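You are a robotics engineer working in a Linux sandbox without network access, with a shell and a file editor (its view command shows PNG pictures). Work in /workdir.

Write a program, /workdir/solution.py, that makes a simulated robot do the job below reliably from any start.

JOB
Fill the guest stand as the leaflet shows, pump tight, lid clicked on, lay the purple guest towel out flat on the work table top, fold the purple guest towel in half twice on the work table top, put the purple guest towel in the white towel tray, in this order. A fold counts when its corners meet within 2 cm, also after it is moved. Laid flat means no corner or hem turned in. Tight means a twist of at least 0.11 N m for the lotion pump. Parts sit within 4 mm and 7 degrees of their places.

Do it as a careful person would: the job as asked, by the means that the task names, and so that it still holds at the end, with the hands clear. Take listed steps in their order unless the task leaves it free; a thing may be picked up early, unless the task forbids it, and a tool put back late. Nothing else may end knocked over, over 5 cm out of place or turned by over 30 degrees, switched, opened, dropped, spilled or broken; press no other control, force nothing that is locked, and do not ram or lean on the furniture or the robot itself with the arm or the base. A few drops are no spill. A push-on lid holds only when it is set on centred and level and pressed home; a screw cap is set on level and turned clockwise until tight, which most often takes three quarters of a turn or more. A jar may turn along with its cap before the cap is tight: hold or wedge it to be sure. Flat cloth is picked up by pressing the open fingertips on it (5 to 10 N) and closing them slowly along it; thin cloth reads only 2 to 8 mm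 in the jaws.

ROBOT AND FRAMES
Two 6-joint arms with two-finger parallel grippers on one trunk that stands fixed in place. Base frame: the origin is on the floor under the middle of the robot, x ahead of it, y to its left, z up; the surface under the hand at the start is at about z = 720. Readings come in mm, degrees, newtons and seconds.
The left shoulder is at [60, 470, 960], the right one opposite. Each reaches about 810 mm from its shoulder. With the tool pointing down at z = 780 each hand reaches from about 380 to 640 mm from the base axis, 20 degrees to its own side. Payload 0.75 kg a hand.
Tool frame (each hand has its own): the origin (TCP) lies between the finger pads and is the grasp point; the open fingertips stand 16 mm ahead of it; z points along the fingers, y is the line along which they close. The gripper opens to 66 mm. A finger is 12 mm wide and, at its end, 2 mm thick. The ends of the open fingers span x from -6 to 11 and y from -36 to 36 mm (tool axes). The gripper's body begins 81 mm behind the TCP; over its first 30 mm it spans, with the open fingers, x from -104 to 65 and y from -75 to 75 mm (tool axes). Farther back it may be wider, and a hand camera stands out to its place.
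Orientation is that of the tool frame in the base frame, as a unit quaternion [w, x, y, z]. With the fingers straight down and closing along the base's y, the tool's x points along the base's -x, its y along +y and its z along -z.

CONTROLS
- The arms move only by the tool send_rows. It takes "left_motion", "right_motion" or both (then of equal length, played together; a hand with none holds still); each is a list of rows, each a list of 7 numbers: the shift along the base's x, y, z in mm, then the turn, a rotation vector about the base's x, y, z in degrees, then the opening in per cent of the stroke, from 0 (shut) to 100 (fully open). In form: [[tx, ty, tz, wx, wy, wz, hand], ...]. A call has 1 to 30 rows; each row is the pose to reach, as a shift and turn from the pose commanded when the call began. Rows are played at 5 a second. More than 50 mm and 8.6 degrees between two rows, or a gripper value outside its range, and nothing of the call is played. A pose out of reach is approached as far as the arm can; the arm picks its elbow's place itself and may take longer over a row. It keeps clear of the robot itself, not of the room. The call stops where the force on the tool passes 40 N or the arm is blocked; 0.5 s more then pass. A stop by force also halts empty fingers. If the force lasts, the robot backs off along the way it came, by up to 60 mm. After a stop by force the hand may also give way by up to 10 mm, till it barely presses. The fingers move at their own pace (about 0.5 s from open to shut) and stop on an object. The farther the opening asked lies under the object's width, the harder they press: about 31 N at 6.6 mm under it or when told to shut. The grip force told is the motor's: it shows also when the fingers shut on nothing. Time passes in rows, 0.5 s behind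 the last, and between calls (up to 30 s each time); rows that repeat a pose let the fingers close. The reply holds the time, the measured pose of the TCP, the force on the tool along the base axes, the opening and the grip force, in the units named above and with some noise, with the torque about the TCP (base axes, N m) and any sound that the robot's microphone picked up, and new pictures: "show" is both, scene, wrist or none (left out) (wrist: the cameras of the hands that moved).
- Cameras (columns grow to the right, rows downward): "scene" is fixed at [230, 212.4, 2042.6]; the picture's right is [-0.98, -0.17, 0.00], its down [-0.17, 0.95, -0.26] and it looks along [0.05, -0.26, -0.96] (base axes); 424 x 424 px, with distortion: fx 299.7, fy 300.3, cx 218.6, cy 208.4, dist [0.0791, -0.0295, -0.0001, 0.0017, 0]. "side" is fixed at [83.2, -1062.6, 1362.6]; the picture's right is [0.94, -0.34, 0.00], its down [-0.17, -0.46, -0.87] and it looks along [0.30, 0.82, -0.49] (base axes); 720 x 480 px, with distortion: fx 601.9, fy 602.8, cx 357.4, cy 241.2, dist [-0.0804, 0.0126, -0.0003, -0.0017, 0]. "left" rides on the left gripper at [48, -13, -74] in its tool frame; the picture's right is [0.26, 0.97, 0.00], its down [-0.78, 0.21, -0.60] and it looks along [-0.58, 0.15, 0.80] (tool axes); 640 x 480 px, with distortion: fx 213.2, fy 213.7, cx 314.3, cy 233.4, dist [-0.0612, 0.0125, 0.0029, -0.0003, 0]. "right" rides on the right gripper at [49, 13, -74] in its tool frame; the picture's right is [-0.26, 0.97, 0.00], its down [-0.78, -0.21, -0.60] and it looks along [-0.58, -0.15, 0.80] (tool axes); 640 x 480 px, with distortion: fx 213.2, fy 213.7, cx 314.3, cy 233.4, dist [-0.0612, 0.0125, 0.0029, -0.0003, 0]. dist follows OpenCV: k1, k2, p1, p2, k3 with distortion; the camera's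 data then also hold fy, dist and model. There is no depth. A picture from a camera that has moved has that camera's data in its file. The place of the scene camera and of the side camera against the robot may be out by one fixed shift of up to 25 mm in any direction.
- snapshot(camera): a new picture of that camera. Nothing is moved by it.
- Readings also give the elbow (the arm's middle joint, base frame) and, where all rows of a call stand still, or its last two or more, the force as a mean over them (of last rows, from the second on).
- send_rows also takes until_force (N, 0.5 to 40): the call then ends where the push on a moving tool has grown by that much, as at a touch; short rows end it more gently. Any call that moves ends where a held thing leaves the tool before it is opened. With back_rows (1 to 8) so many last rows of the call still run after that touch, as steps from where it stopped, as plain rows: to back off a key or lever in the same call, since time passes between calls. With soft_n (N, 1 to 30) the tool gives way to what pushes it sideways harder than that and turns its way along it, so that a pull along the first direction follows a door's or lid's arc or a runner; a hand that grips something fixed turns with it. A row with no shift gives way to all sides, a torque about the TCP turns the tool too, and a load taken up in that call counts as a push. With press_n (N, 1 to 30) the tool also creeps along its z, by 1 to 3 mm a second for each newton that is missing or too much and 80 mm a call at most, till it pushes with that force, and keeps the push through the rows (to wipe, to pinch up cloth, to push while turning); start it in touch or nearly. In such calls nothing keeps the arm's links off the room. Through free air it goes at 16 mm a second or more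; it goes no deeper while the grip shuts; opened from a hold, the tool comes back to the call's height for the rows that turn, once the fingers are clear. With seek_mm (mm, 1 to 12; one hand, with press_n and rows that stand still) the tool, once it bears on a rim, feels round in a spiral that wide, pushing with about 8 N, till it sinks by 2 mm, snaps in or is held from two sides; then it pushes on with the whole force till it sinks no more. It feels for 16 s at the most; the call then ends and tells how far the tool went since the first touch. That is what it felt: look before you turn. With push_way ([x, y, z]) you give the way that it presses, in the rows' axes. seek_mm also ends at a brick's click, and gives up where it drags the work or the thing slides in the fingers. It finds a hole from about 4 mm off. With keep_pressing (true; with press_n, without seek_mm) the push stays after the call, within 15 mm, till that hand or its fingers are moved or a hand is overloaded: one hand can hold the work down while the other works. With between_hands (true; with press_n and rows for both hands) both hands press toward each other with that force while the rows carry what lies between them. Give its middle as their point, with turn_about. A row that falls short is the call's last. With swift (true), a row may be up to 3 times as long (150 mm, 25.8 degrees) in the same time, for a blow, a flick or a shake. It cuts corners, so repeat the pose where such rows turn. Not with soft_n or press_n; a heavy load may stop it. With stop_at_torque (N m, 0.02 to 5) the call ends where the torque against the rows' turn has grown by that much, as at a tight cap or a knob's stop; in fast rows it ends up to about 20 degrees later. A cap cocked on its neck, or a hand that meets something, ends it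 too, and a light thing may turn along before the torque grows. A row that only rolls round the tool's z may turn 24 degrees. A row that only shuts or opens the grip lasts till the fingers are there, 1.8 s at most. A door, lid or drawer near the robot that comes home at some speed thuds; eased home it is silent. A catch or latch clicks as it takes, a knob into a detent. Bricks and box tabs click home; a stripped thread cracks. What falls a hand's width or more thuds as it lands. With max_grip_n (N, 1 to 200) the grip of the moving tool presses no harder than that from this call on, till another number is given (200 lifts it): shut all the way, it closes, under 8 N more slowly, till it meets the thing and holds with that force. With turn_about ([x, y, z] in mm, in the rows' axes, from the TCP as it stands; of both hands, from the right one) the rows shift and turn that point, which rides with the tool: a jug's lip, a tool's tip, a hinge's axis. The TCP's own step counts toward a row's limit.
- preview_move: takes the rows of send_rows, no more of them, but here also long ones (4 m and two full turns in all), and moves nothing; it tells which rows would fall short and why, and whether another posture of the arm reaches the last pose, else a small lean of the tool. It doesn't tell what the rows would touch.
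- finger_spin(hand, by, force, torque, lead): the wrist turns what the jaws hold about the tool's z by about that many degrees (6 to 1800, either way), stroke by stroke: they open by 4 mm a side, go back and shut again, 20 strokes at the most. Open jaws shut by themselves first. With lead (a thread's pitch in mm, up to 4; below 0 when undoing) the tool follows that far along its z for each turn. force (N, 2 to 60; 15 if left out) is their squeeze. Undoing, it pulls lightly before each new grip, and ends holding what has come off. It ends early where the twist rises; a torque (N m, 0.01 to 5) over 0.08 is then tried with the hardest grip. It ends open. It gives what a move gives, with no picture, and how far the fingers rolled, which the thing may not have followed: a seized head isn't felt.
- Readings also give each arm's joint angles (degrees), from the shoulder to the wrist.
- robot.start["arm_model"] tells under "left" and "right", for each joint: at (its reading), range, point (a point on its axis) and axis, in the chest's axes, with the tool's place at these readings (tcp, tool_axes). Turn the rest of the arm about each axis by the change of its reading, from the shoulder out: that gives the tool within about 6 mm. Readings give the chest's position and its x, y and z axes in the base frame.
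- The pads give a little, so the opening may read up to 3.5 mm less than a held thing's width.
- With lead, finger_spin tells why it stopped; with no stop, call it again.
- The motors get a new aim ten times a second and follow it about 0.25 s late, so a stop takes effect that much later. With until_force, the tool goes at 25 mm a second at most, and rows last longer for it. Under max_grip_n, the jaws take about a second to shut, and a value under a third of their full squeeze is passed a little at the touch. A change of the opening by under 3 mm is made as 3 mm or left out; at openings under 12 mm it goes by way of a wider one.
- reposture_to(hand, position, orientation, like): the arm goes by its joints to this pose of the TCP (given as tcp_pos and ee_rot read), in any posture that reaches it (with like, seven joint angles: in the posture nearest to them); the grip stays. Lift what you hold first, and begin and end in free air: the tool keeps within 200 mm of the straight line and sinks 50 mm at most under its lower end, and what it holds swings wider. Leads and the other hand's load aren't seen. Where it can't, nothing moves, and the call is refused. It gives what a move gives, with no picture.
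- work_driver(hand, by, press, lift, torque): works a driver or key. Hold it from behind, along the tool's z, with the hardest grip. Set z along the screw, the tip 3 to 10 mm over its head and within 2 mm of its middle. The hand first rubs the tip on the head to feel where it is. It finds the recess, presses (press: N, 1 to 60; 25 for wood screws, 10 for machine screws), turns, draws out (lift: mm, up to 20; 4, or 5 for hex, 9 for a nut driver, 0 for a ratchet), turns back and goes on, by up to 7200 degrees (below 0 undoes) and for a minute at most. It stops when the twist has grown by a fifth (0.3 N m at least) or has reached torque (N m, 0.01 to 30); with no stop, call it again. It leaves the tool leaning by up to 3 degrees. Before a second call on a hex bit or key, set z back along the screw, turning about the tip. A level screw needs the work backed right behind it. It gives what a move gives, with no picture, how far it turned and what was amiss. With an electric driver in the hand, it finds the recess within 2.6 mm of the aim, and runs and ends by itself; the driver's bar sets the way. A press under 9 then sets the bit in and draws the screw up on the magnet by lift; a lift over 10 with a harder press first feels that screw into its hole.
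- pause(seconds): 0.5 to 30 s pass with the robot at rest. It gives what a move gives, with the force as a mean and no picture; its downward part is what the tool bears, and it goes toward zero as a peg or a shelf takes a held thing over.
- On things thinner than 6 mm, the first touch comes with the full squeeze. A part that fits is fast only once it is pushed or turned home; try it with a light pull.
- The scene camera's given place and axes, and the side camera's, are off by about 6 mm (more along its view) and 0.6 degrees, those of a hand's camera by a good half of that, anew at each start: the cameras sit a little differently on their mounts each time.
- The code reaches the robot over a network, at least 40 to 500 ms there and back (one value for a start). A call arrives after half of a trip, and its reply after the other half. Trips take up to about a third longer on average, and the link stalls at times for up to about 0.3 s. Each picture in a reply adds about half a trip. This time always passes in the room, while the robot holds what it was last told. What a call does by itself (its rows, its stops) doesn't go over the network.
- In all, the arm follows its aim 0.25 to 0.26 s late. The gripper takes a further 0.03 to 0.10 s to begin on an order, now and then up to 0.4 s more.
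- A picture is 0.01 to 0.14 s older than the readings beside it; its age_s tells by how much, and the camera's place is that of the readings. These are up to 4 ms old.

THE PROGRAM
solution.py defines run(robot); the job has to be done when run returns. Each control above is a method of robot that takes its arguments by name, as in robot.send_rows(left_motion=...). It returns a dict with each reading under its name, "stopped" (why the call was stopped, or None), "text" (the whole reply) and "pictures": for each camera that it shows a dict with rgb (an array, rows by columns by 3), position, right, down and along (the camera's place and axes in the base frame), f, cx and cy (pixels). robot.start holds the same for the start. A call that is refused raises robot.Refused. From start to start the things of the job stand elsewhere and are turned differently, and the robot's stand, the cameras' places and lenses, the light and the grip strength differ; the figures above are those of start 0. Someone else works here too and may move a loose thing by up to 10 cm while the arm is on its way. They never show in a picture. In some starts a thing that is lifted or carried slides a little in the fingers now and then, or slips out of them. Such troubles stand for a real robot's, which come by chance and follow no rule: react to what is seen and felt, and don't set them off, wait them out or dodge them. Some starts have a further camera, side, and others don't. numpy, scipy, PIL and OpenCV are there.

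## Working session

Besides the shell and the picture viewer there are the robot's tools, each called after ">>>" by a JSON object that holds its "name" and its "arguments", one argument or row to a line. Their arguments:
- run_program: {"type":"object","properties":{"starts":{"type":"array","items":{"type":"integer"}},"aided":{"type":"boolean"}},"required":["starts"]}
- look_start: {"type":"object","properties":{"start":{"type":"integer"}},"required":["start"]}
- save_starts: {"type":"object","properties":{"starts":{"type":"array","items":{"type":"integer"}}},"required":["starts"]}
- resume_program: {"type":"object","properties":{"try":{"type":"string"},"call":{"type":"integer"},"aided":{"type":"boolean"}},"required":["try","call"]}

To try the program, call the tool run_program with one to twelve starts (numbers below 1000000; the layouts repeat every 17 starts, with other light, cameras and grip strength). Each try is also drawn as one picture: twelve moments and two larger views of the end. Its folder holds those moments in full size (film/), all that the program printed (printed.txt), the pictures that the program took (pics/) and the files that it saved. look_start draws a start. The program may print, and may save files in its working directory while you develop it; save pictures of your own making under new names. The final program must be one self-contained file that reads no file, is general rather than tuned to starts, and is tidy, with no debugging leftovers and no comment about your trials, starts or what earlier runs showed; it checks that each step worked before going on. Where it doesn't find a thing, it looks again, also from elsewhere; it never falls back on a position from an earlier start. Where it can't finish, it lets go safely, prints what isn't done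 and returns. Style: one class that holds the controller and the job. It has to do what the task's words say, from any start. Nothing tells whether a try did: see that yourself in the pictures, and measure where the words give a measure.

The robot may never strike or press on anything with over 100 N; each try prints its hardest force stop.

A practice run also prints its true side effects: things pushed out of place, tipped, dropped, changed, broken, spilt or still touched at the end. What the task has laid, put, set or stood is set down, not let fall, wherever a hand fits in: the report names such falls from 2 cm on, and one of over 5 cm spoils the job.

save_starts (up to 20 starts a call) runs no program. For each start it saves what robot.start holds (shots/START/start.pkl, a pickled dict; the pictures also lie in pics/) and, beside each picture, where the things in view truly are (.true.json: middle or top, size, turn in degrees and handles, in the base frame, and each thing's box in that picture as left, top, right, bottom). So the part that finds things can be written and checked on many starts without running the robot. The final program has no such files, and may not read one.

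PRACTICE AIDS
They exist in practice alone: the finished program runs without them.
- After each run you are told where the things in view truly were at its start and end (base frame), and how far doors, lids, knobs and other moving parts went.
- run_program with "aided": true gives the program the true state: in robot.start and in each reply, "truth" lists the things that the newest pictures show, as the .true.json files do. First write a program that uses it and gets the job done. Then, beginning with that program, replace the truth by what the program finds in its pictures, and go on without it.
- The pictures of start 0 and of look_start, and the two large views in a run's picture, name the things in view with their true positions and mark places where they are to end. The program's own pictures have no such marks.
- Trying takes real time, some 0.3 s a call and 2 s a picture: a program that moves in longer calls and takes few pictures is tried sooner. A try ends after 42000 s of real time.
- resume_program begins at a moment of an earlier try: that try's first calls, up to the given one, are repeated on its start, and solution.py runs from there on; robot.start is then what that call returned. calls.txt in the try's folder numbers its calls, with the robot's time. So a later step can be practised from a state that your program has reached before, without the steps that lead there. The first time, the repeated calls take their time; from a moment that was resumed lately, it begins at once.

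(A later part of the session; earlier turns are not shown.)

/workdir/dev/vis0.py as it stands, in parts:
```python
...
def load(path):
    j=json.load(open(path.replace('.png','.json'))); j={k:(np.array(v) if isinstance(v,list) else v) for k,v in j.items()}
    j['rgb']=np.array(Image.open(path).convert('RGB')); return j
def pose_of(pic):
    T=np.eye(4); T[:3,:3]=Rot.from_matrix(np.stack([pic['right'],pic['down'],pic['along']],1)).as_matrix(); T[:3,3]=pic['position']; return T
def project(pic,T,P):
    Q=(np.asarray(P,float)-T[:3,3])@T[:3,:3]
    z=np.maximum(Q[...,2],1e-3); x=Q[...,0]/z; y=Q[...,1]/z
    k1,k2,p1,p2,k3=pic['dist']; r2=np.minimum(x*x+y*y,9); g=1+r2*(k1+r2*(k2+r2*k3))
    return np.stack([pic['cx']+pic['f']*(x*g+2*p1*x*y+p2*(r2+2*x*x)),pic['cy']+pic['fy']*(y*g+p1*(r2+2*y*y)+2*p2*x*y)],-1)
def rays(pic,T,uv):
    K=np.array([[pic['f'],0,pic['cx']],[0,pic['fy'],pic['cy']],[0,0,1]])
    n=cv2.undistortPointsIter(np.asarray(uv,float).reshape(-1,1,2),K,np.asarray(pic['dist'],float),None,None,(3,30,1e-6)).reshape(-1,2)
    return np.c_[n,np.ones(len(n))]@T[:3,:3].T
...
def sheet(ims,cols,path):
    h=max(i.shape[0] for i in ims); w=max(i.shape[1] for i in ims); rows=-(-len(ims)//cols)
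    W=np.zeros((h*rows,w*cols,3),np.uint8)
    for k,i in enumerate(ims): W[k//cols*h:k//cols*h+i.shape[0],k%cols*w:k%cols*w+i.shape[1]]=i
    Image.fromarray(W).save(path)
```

View /workdir/v/a.png

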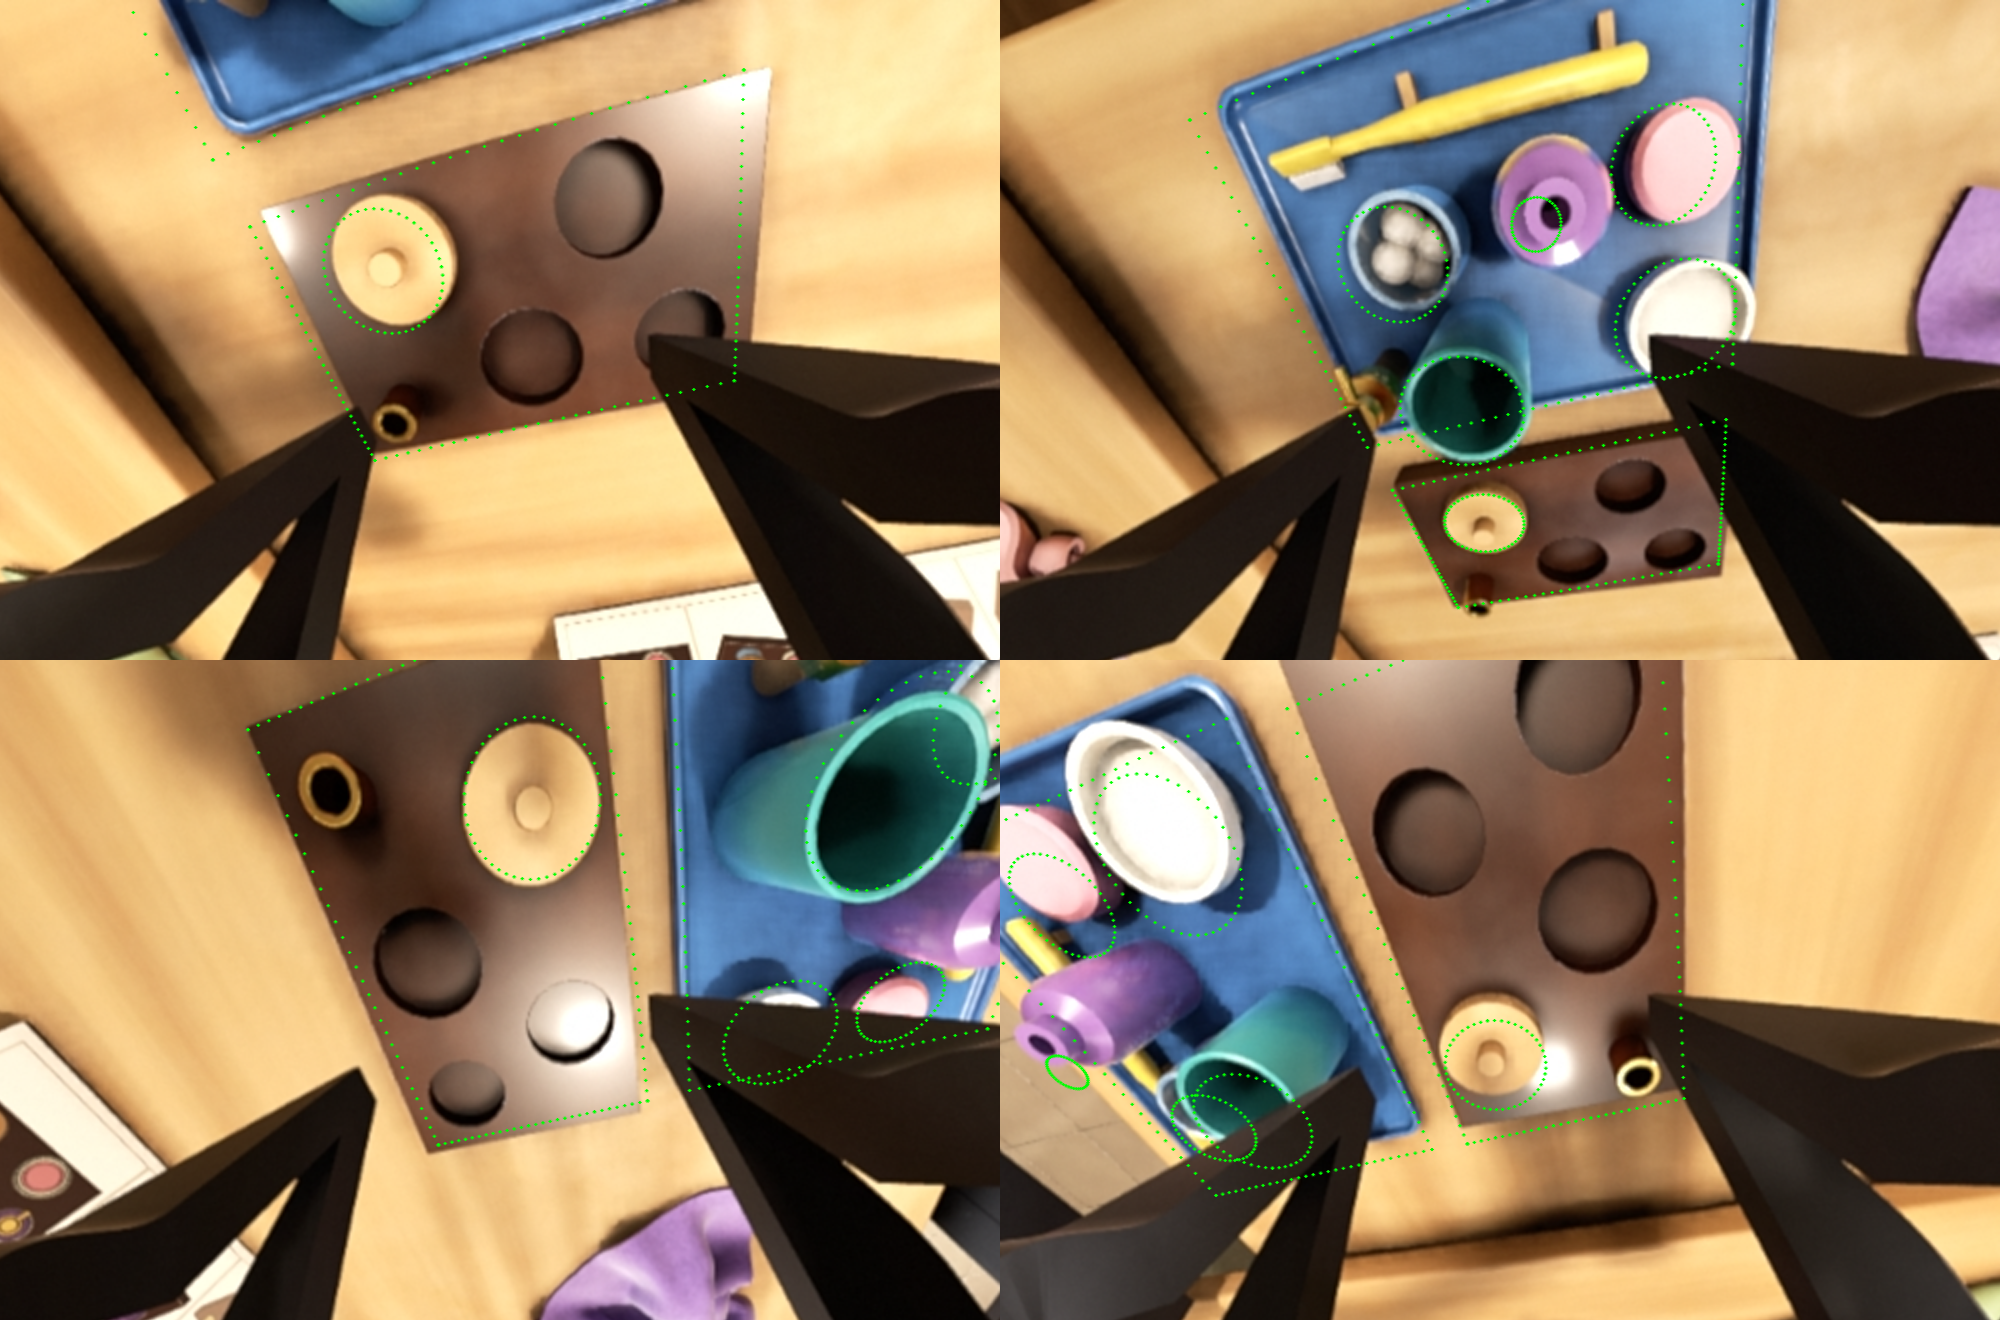

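```bash
cd /workdir; cat > solution.py <<'E'
import numpy as np, os, time, pickle
from scipy.spatial.transform import Rotation as Rot
def quat(q): return Rot.from_quat([q[1],q[2],q[3],q[0]])
DOWN=Rot.from_quat([0,1,0,0])
def run(robot):
    st={'r':robot.start}
    log=[robot.start]
    def go(hand,p,R,op=100,show='none',hold=1,**k):
        r=st['r']
        d=np.array(p,float)-np.array(r[hand+'_tcp_pos'])
        w=np.degrees((R*quat(r[hand+'_ee_rot']).inv()).as_rotvec())
        n=int(max(1,np.ceil(np.linalg.norm(d)/30),np.ceil(np.linalg.norm(w)/7)))
        rows=[[*(d*i/n),*(w*i/n),op] for i in range(1,n+1)]
        rows+= [rows[-1]]*hold
        r=robot.send_rows(**{hand+'_motion':[[float(x) for x in a] for a in rows]},show=show,**k)
        st['r']=r; log.append(r)
        if r['stopped']: print(r['stopped'])
        return r
    def rz(a,lean=0,roll=0): return Rot.from_euler('z',a,degrees=True)*Rot.from_euler('yx',[-lean,roll],degrees=True)*DOWN
    go('left',[300,250,1000],DOWN,show='both')
    tr={t['name']:t for t in st['r']['truth']}
    S=np.array(tr['guest stand']['centre'])*[1,1,0]
    for op in (70,40,10,0,100):
        go('right',S+[-30,150,950],rz(0),op=op,hold=5,show='wrist')
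    V=[([-110,0,1020],0,-25,0),([-110,0,950],0,-15,0),([-110,0,900],0,0,0),([-170,0,890],0,0,0),([-200,20,880],0,0,0),([-130,-60,880],20,0,0),([-60,0,880],0,0,0),([0,0,880],0,0,0),
       ([40,0,870],0,0,0),([0,0,830],0,0,0),([30,60,830],0,0,0),([30,-60,850],0,0,0),([-20,0,900],0,-25,0),([-20,0,900],0,20,0),([-20,0,900],0,0,20),([-20,0,900],0,0,-20),
       ([-20,0,900],45,0,0),([-40,0,900],90,0,0),([-20,0,900],-45,0,0),([-40,0,900],-90,0,0),([-100,0,900],-90,0,0),([-100,0,900],-45,0,0),([-100,0,900],45,0,0),([-110,0,900],0,0,0),([-110,0,960],0,0,0),([-110,0,900],0,0,0),([-110,70,900],0,0,0),([-110,0,900],0,0,0),([-110,-70,900],0,0,0),([-110,0,900],0,0,0)]
    for p,a,l,r in V:
        go('right',S+p,rz(a,l,r)); go('right',S+p,rz(a,l,r),show='wrist',hold=2)
    go('right',S+[-150,170,900],rz(-90))
    go('right',S+[-150,150,800],rz(-90,15),show='wrist')
    go('right',S+[-150,150,900],rz(-90))
    for r in log:
        for p in r['pictures'].values(): p['rgb']=p['rgb'].copy()
    pickle.dump(log,open('log.pkl','wb'))
E
```

```text
(no output)
```

>>> {"name": "run_program", "arguments": {
  "starts": [0,3,6,7],
  "aided": true
}}

```text
start 0: the program ran to its end; ended at 109 s after 69 calls; force stops 0; side effects: none; picture: runs/003_start0/film.png
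truly, at the start (base frame, mm): guest stand middle [510.0, -390.0, 745.0], turned -90.0 degrees; round soap dish middle [369.0, -325.0, 739.0], turned -94.0 degrees; round rose soap middle [304.0, -321.0, 736.0], turned -94.0 degrees; tooth mug middle [365.0, -398.0, 763.0], turned -94.0 degrees; guest toothbrush middle [263.0, -408.0, 736.0], turned -4.0 degrees; lotion flask middle [301.0, -378.0, 763.0], turned -94.0 degrees; cotton wool pot middle [302.0, -439.0, 745.0], turned -94.0 degrees; lotion pump middle [351.0, -479.0, 759.0], turned -94.0 degrees; wooden pot lid middle [478.0, -442.0, 756.0], turned -90.0 degrees; purple guest towel middle [426.0, -70.0, 739.0], its own corners [[344.0, 19.0, 724.0], [419.0, -93.0, 723.0], [344.0, -180.0, 723.0], [556.0, -42.0, 723.0]], 30% lying open; work table top top [600.0, -38.0, 720.0], turned -90.0 degrees; guest towel tray top [456.0, 278.0, 725.0], turned -85.0 degrees; toiletries tray middle [317.0, -397.0, 745.0], turned -94.0 degrees; white towel tray middle [456.0, 278.0, 735.0], turned -85.0 degrees
truly, at the end (base frame, mm): guest stand middle [510.0, -390.0, 745.0], turned -90.0 degrees; round soap dish middle [369.0, -325.0, 739.0], turned -94.0 degrees; round rose soap middle [304.0, -321.0, 736.0], turned -94.0 degrees; tooth mug middle [365.0, -398.0, 763.0], turned -94.0 degrees; guest toothbrush middle [263.0, -408.0, 736.0], turned -4.0 degrees; lotion flask middle [301.0, -378.0, 763.0], turned -94.0 degrees; cotton wool pot middle [302.0, -439.0, 745.0], turned -94.0 degrees; lotion pump middle [351.0, -479.0, 759.0], turned -94.0 degrees; wooden pot lid middle [478.0, -442.0, 756.0], turned -90.0 degrees; purple guest towel middle [426.0, -70.0, 739.0], its own corners [[344.0, 19.0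, 724.0], [419.0, -93.0, 723.0], [344.0, -180.0, 723.0], [556.0, -42.0, 723.0]], 30% lying open; work table top top [600.0, -38.0, 720.0], turned -90.0 degrees; guest towel tray top [456.0, 278.0, 725.0], turned -85.0 degrees; toiletries tray middle [317.0, -397.0, 745.0], turned -94.0 degrees; white towel tray middle [456.0, 278.0, 735.0], turned -85.0 degrees

start 3: the program ran to its end; ended at 118 s after 69 calls; force stops 0; side effects: none; picture: runs/003_start3/film.png
truly, at the start (base frame, mm): guest stand middle [510.0, -340.0, 745.0], turned -90.0 degrees; round soap dish middle [367.0, -277.0, 739.0], turned -89.0 degrees; round rose soap middle [302.0, -278.0, 736.0], turned -89.0 degrees; tooth mug middle [369.0, -350.0, 763.0], turned -89.0 degrees; guest toothbrush middle [268.0, -369.0, 736.0], turned 1.0 degrees; lotion flask middle [304.0, -335.0, 763.0], turned -89.0 degrees; cotton wool pot middle [310.0, -396.0, 745.0], turned -89.0 degrees; lotion pump middle [362.0, -432.0, 759.0], turned -89.0 degrees; wooden pot lid middle [478.0, -392.0, 756.0], turned -90.0 degrees; purple guest towel middle [426.0, -20.0, 739.0], its own corners [[344.0, 69.0, 724.0], [419.0, -43.0, 723.0], [344.0, -130.0, 723.0], [556.0, 8.0, 723.0]], 30% lying open; work table top top [600.0, 12.0, 720.0], turned -90.0 degrees; guest towel tray top [449.0, 334.0, 725.0], turned -99.0 degrees; toiletries tray middle [321.0, -353.0, 745.0], turned -89.0 degrees; white towel tray middle [449.0, 334.0, 735.0], turned -99.0 degrees
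truly, at the end (base frame, mm): guest stand middle [510.0, -340.0, 745.0], turned -90.0 degrees; round soap dish middle [367.0, -277.0, 739.0], turned -89.0 degrees; round rose soap middle [302.0, -278.0, 736.0], turned -89.0 degrees; tooth mug middle [369.0, -350.0, 763.0], turned -89.0 degrees; guest toothbrush middle [268.0, -369.0, 736.0], turned 1.0 degrees; lotion flask middle [304.0, -335.0, 763.0], turned -89.0 degrees; cotton wool pot middle [310.0, -396.0, 745.0], turned -89.0 degrees; lotion pump middle [362.0, -432.0, 759.0], turned -89.0 degrees; wooden pot lid middle [478.0, -392.0, 756.0], turned -90.0 degrees; purple guest towel middle [426.0, -20.0, 739.0], its own corners [[344.0, 69.0, 724.0], [419.0, -43.0, 723.0], [344.0, -130.0, 723.0], [556.0, 8.0, 723.0]], 30% lying open; work table top top [600.0, 12.0, 720.0], turned -90.0 degrees; guest towel tray top [449.0, 334.0, 725.0], turned -99.0 degrees; toiletries tray middle [321.0, -353.0, 745.0], turned -89.0 degrees; white towel tray middle [449.0, 334.0, 735.0], turned -99.0 degrees

start 6: the program ran to its end; ended at 118 s after 69 calls; force stops 0; side effects: none; picture: runs/003_start6/film.png
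truly, at the start (base frame, mm): guest stand middle [560.0, -390.0, 745.0], turned -90.0 degrees; round soap dish middle [416.0, -316.0, 739.0], turned -89.0 degrees; round rose soap middle [351.0, -317.0, 736.0], turned -89.0 degrees; tooth mug middle [419.0, -389.0, 763.0], turned -89.0 degrees; guest toothbrush middle [318.0, -409.0, 736.0], turned 1.0 degrees; lotion flask middle [354.0, -374.0, 763.0], turned -89.0 degrees; cotton wool pot middle [360.0, -435.0, 745.0], turned -89.0 degrees; lotion pump middle [412.0, -471.0, 759.0], turned -89.0 degrees; wooden pot lid middle [528.0, -442.0, 756.0], turned -90.0 degrees; purple guest towel middle [476.0, -70.0, 739.0], its own corners [[394.0, 19.0, 724.0], [469.0, -93.0, 723.0], [394.0, -180.0, 723.0], [606.0, -42.0, 723.0]], 30% lying open; work table top top [650.0, -38.0, 720.0], turned -90.0 degrees; guest towel tray top [455.0, 297.0, 725.0], turned -102.0 degrees; toiletries tray middle [371.0, -392.0, 745.0], turned -89.0 degrees; white towel tray middle [455.0, 297.0, 735.0], turned -102.0 degrees
truly, at the end (base frame, mm): guest stand middle [560.0, -390.0, 745.0], turned -90.0 degrees; round soap dish middle [416.0, -316.0, 739.0], turned -89.0 degrees; round rose soap middle [351.0, -317.0, 736.0], turned -89.0 degrees; tooth mug middle [419.0, -389.0, 763.0], turned -89.0 degrees; guest toothbrush middle [318.0, -409.0, 736.0], turned 1.0 degrees; lotion flask middle [354.0, -374.0, 763.0], turned -89.0 degrees; cotton wool pot middle [360.0, -435.0, 745.0], turned -89.0 degrees; lotion pump middle [412.0, -471.0, 759.0], turned -89.0 degrees; wooden pot lid middle [528.0, -442.0, 756.0], turned -90.0 degrees; purple guest towel middle [476.0, -70.0, 739.0], its own corners [[394.0, 19.0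, 724.0], [469.0, -93.0, 723.0], [394.0, -180.0, 723.0], [606.0, -42.0, 723.0]], 30% lying open; work table top top [650.0, -38.0, 720.0], turned -90.0 degrees; guest towel tray top [455.0, 297.0, 725.0], turned -102.0 degrees; toiletries tray middle [371.0, -392.0, 745.0], turned -89.0 degrees; white towel tray middle [455.0, 297.0, 735.0], turned -102.0 degrees

start 7: the program ran to its end; ended at 121 s after 69 calls; force stops 0; side effects: none; picture: runs/003_start7/film.png
truly, at the start (base frame, mm): guest stand middle [560.0, -390.0, 745.0], turned -90.0 degrees; round soap dish middle [412.0, -334.0, 739.0], turned -89.0 degrees; round rose soap middle [347.0, -336.0, 736.0], turned -89.0 degrees; tooth mug middle [415.0, -407.0, 763.0], turned -89.0 degrees; guest toothbrush middle [314.0, -427.0, 736.0], turned 1.0 degrees; lotion flask middle [349.0, -393.0, 763.0], turned -89.0 degrees; cotton wool pot middle [356.0, -454.0, 745.0], turned -89.0 degrees; lotion pump middle [408.0, -489.0, 759.0], turned -89.0 degrees; wooden pot lid middle [528.0, -442.0, 756.0], turned -90.0 degrees; purple guest towel middle [476.0, -70.0, 739.0], its own corners [[394.0, 19.0, 724.0], [469.0, -93.0, 723.0], [394.0, -180.0, 723.0], [606.0, -42.0, 723.0]], 30% lying open; work table top top [650.0, -38.0, 720.0], turned -90.0 degrees; guest towel tray top [488.0, 303.0, 725.0], turned -114.0 degrees; toiletries tray middle [367.0, -410.0, 745.0], turned -89.0 degrees; white towel tray middle [488.0, 303.0, 735.0], turned -114.0 degrees
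truly, at the end (base frame, mm): guest stand middle [560.0, -390.0, 745.0], turned -90.0 degrees; round soap dish middle [412.0, -334.0, 739.0], turned -89.0 degrees; round rose soap middle [347.0, -336.0, 736.0], turned -89.0 degrees; tooth mug middle [415.0, -407.0, 763.0], turned -89.0 degrees; guest toothbrush middle [314.0, -427.0, 736.0], turned 1.0 degrees; lotion flask middle [349.0, -393.0, 763.0], turned -89.0 degrees; cotton wool pot middle [356.0, -454.0, 745.0], turned -89.0 degrees; lotion pump middle [408.0, -489.0, 759.0], turned -89.0 degrees; wooden pot lid middle [528.0, -442.0, 756.0], turned -90.0 degrees; purple guest towel middle [476.0, -70.0, 739.0], its own corners [[394.0, 19.0, 724.0], [469.0, -93.0, 723.0], [394.0, -180.0, 723.0], [606.0, -42.0, 723.0]], 30% lying open; work table top top [650.0, -38.0, 720.0], turned -90.0 degrees; guest towel tray top [488.0, 303.0, 725.0], turned -114.0 degrees; toiletries tray middle [367.0, -410.0, 745.0], turned -89.0 degrees; white towel tray middle [488.0, 303.0, 735.0], turned -114.0 degrees
```

```bash
ls /workdir/runs
```

```text
002_start1
003_start0
003_start3
003_start6
003_start7
```

```bash
cd /workdir/dev; cat > t2.py <<'E'
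from vis0 import *
from scipy.optimize import least_squares
def pnp(p,uv,P):
    T0=pose_of(p)
    def mk(x):
        T=T0.copy(); T[:3,:3]=Rot.from_rotvec(x[3:]).as_matrix()@T0[:3,:3]; T[:3,3]+=x[:3]; return T
    s=least_squares(lambda x:(project(p,mk(x),P)-uv).ravel(),np.zeros(6)); print(s.x[:3].round(1),np.degrees(s.x[3:]).round(2),s.fun.round(1)); return mk(s.x)
def ortho(p,T,c,z,half,s=4):
    g=np.stack(np.meshgrid(np.arange(-half[0],half[0],1/s),np.arange(-half[1],half[1],1/s)),-1)
    P=np.stack([c[0]-g[...,1],c[1]-g[...,0],np.full(g.shape[:2],z)],-1)
    uv=project(p,T,P).astype(np.float32); return cv2.remap(p['rgb'],uv[...,0],uv[...,1],cv2.INTER_CUBIC)
if __name__=='__main__':
    L=pickle.load(open('../runs/003_start0/log.pkl','rb'))
    P=[r['pictures']['right'] for r in L if 'right' in r['pictures']]
    print(len(P))
    sheet([cv2.resize(p['rgb'],(320,240),interpolation=cv2.INTER_AREA) for p in P[1:]],6,'../v/a.png')
E
python3 t2.py
```

```text
37
```

View /workdir/v/a.png

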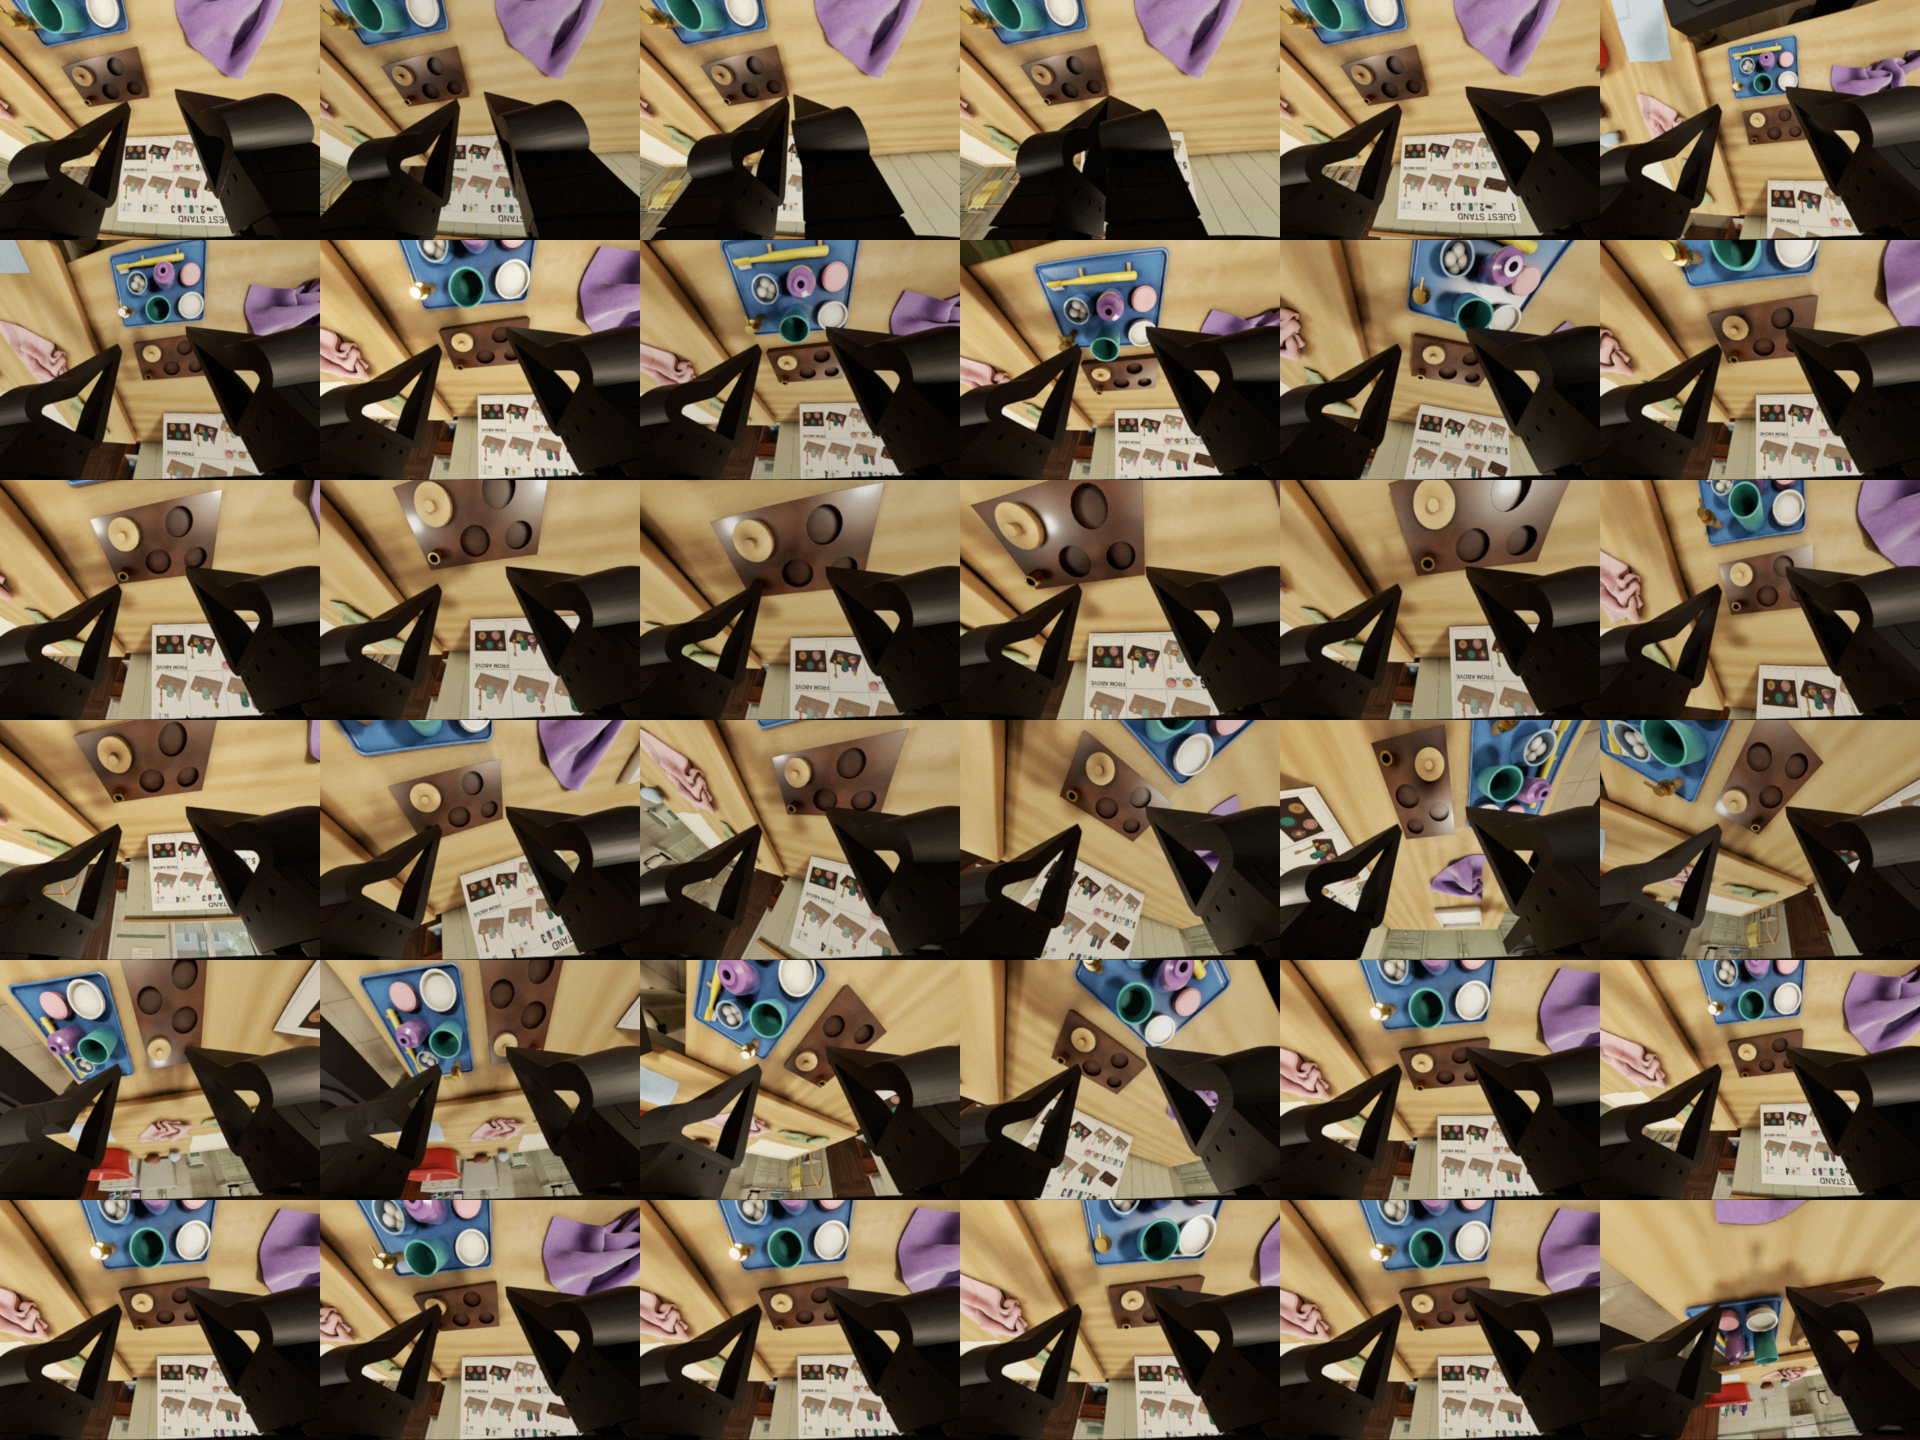

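```bash
cd /workdir/dev; cat > t3.py <<'E'
from vis0 import *
L=pickle.load(open('../runs/003_start3/log.pkl','rb'))
R=[r for r in L if 'right' in r['pictures']]
ims=[]
for r in [R[5],R[2]]:
    p=r['pictures']['right']; print(r['right_opening'])
    im=(255*(p['rgb']/255.)**.5).astype(np.uint8)
    im=cv2.resize(im,None,fx=3,fy=3,interpolation=cv2.INTER_CUBIC)
    for x in range(0,640,50):
        for y in range(150,480,50):
            cv2.drawMarker(im,(x*3+1,y*3+1),(255,0,0),0,8)
            if x%100==0 and y%100==0: cv2.putText(im,f'{x},{y}',(x*3+4,y*3-4),0,.5,(255,255,0))
    ims.append(im[420:1340])
sheet(ims,1,'../v/a.png')
print([r['right_opening'] for r in R[:6]])
E
python3 t3.py
```

```text
66.1
26.0
[66.1, 45.9, 26.0, 5.9, 0.0, 66.1]
```

View /workdir/v/a.png

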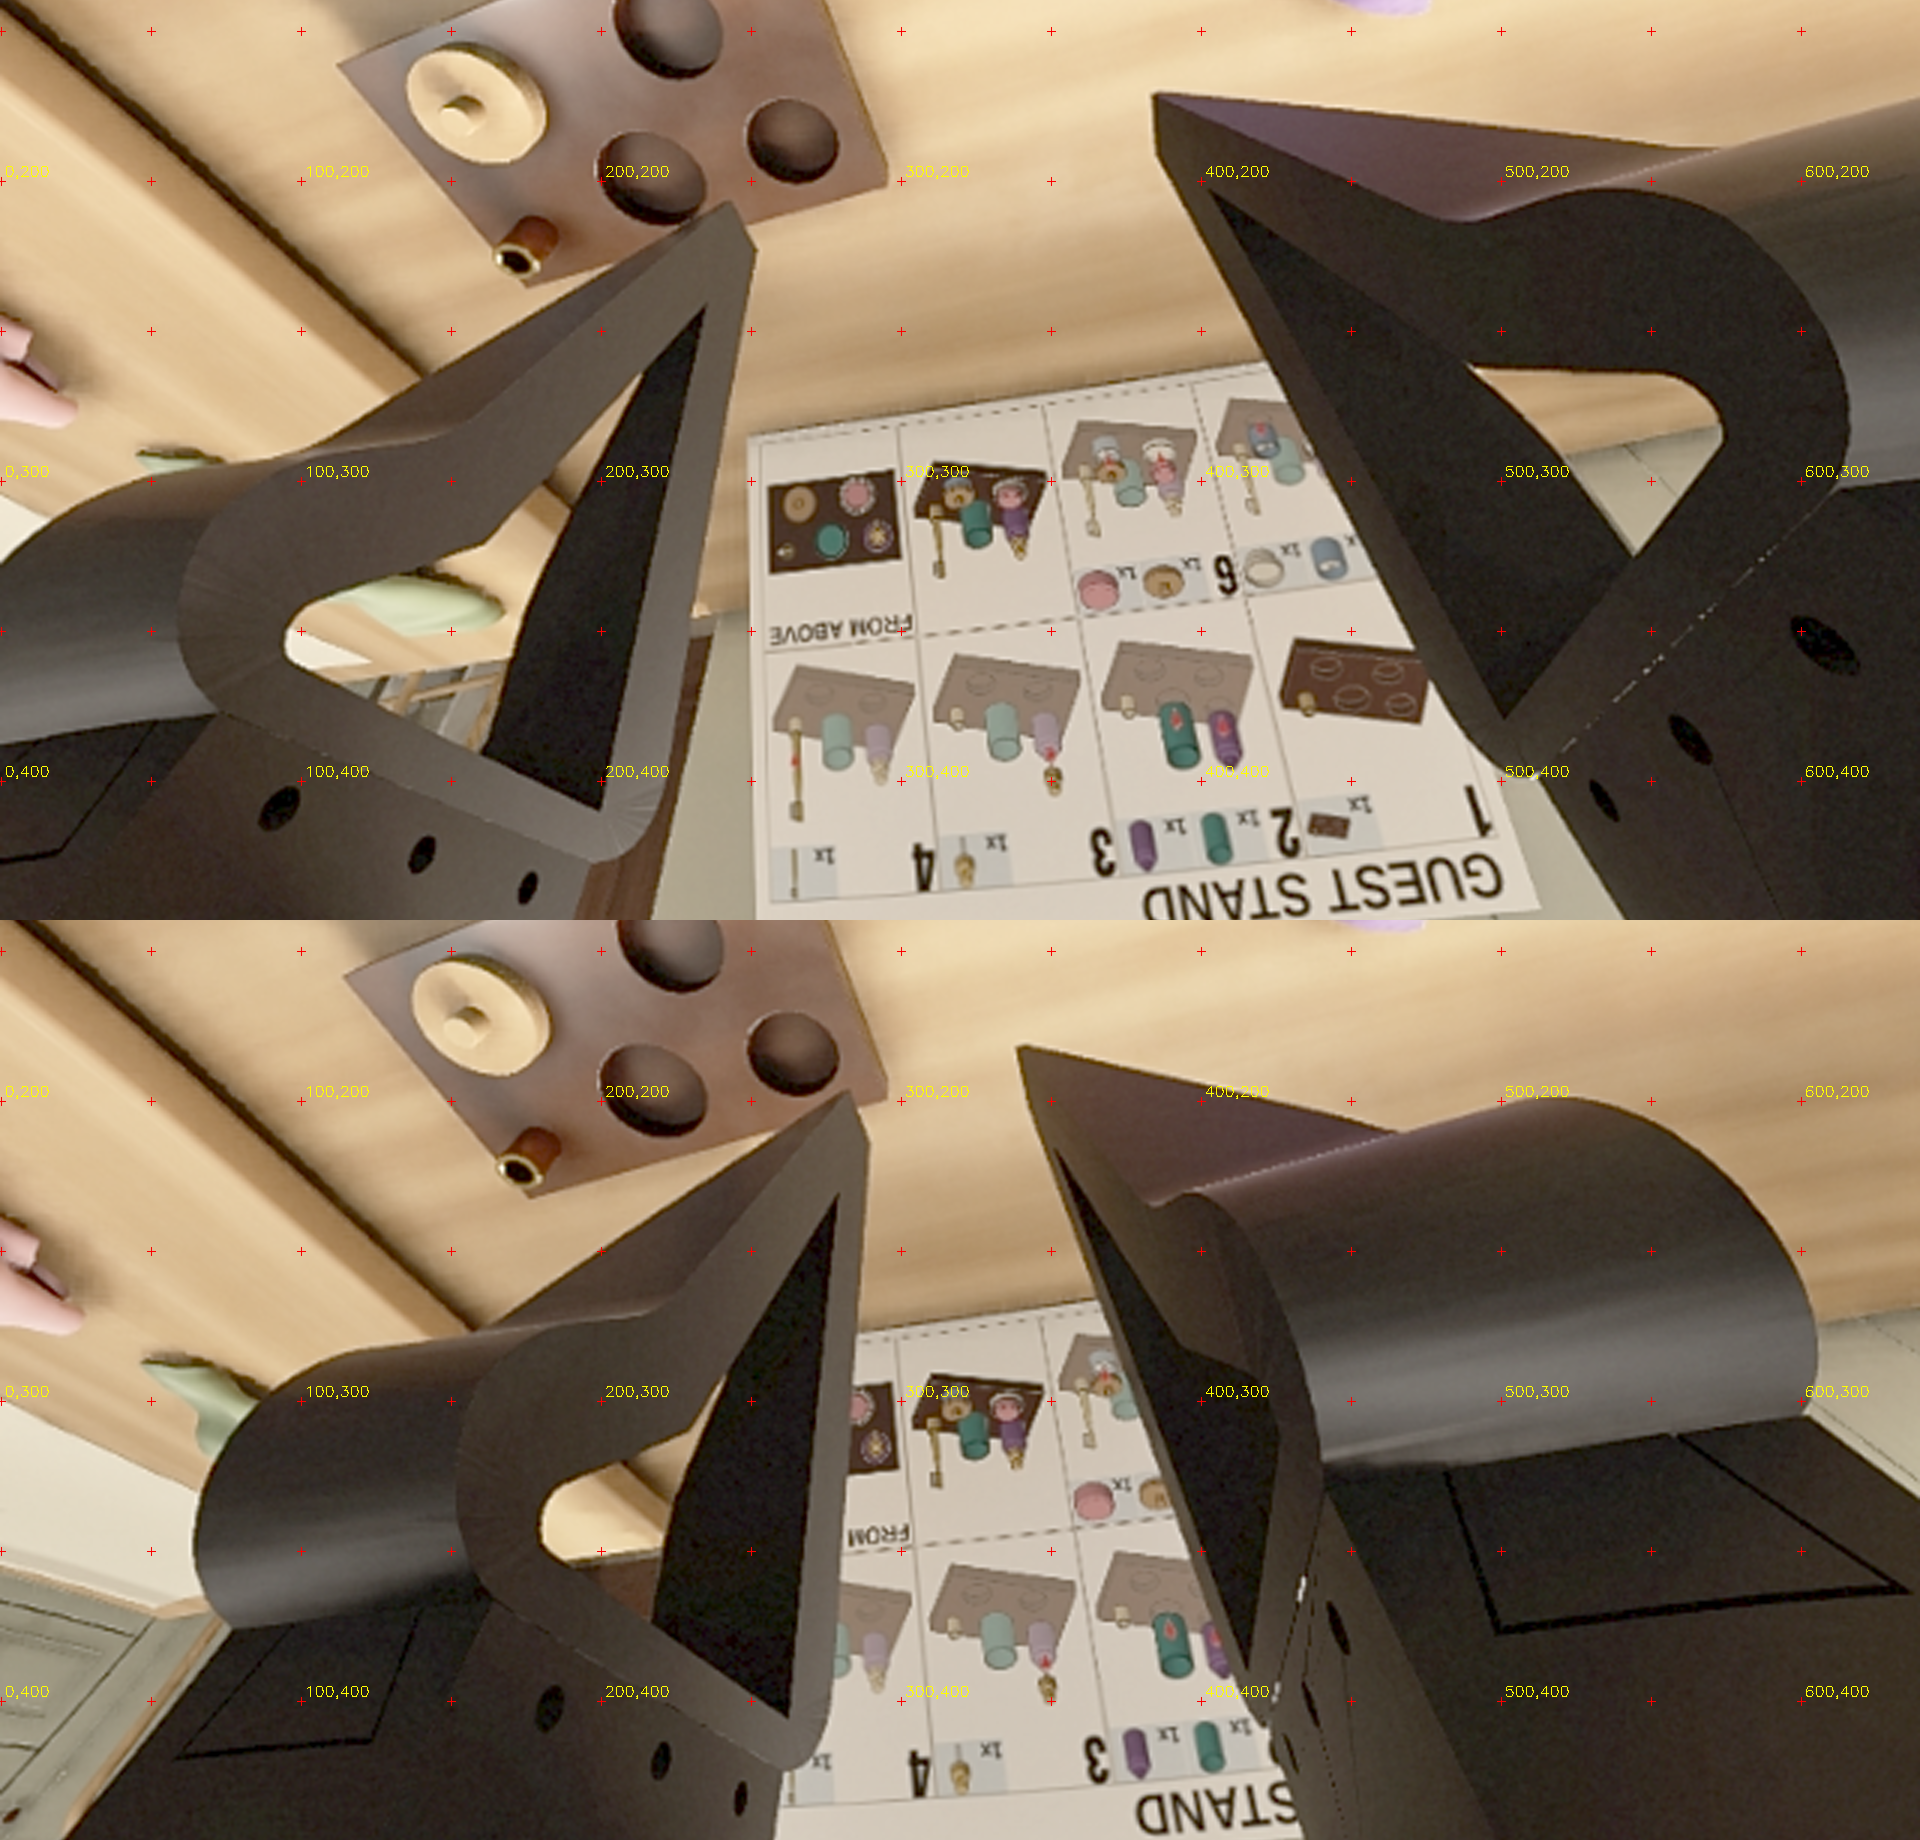

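```bash
cd /workdir/dev; cat > t4.py <<'E'
from vis0 import *
from scipy.optimize import least_squares
def tool_T(r,h):
    q=r[h+'_ee_rot']; T=np.eye(4); T[:3,:3]=Rot.from_quat([*q[1:],q[0]]).as_matrix(); T[:3,3]=r[h+'_tcp_pos']; return T
for s in range(17):
    st=pickle.load(open(f'../shots/{s}/start.pkl','rb'))
    o=[]
    for h in('left','right'):
        p=st['pictures'][h]; M=np.linalg.inv(tool_T(st,h))@pose_of(p); o+=[M[:3,3].round(1),M[:3,2].round(3),p['f'],p['cx'],p['dist'][0]]
    if s in (0,1,5,7,12): print(s,*o)
L=pickle.load(open('../runs/003_start3/log.pkl','rb'))
R=[r for r in L if 'right' in r['pictures']]
def bp(r,uv,y):
    p=r['pictures']['right']; M=np.linalg.inv(tool_T(r,'right'))@pose_of(p); d=rays(p,M,uv); return (M[:3,3]+d*((y-M[1,3])/d[:,1])[:,None]).round(1)
print(bp(R[5],[(242.3,207.3),(252,223.3),(218,407),(157,283),(59,340),(73,377),(200,427)],-33))
print(bp(R[5],[(384.3,171.7),(385,191),(487,383),(487,214),(537,203),(617,280),(612,303)],33))
for y in(33,36,39,42): print(y,bp(R[2],[(468,210.7),(523,199),(606,283),(602,304)],y).tolist(), bp(R[2],[(157,277),(65,350),(77,377)],-y).tolist())
E
python3 t4.py
```

```text
0 [ 47.7 -12.7 -74.2] [-0.577  0.154  0.802] 213.2 314.3 -0.0612 [ 48.8  13.4 -75.5] [-0.578 -0.152  0.801] 213.2 314.3 -0.0612
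1 [ 48.1 -12.7 -74.4] [-0.576  0.153  0.803] 213.2 314.3 -0.0612 [ 48.9  13.4 -74.9] [-0.576 -0.152  0.803] 213.2 314.3 -0.0612
5 [ 47.8 -12.8 -74.2] [-0.575  0.151  0.804] 213.2 314.3 -0.0612 [ 49.   13.4 -75.5] [-0.576 -0.153  0.803] 213.2 314.3 -0.0612
7 [ 47.7 -12.7 -74. ] [-0.576  0.152  0.803] 213.2 314.3 -0.0612 [ 49.3  13.3 -75. ] [-0.577 -0.154  0.802] 213.2 314.3 -0.0612
12 [ 47.5 -12.6 -74.2] [-0.576  0.153  0.803] 213.2 314.3 -0.0612 [ 48.9  13.2 -75.1] [-0.577 -0.151  0.803] 213.2 314.3 -0.0612
[[  9.  -33.   13.4]
 [ -1.5 -33.   14.7]
 [-16.8 -33.  -57.5]
 [ 21.  -33.  -42.6]
 [ 28.7 -33.  -60.1]
 [ 23.2 -33.  -63.3]
 [-11.6 -33.  -63. ]]
[[ 11.2  33.    9.5]
 [  1.5  33.   11. ]
 [ -2.7  33.  -61.4]
 [ 28.1  33.  -50.1]
 [ 33.5  33.  -56.4]
 [ 31.3  33.  -64.8]
 [ 29.2  33.  -65.5]]
33 [[26.3, 33.0, -46.2], [33.3, 33.0, -55.0], [30.7, 33.0, -64.6], [28.8, 33.0, -65.3]] [[22.1, -33.0, -41.5], [27.1, -33.0, -60.9], [22.8, -33.0, -63.2]]
36 [[22.9, 36.0, -41.8], [30.9, 36.0, -51.9], [27.9, 36.0, -63.0], [25.7, 36.0, -63.8]] [[20.3, -36.0, -39.4], [25.7, -36.0, -60.0], [21.1, -36.0, -62.4]]
39 [[19.4, 39.0, -37.4], [28.5, 39.0, -48.8], [25.1, 39.0, -61.4], [22.6, 39.0, -62.3]] [[18.6, -39.0, -37.2], [24.2, -39.0, -59.1], [19.4, -39.0, -61.6]]
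42 [[15.9, 42.0, -33.0], [26.1, 42.0, -45.8], [22.3, 42.0, -59.8], [19.5, 42.0, -60.8]] [[16.8, -42.0, -35.0], [22.8, -42.0, -58.1], [17.7, -42.0, -60.9]]
```

```bash
cd /workdir/dev; cat > t5.py <<'E'
from t2 import *
L=pickle.load(open('../runs/003_start0/log.pkl','rb'))
P=[r['pictures']['right'] for r in L if 'right' in r['pictures']]
p=P[20]
T=pnp(p,np.array([(136,126),(360,78),(366,196),(226,232)]),np.array([(444,-495,744),(444,-285,744),(576,-285,744),(576,-495,744)]))
im=ortho(p,T,(510,-390),744,(120,80),5)
for a in range(-100,101,20):
    for b in range(-60,61,20):
        c=(int((120-a)*5),int((80-b)*5)); cv2.drawMarker(im,c,(0,255,0),0,8); cv2.putText(im,f'{b},{a}',c,0,.4,(255,255,0))
Image.fromarray(im).save('../v/a.png')
E
python3 t5.py
```

```text
[-40.5  66.  -16.2] [-17.79 -10.89   1.43] [  5.9   7.2   2.8  -3.4   0.6  -0.4 -12.9  -4.3]
```

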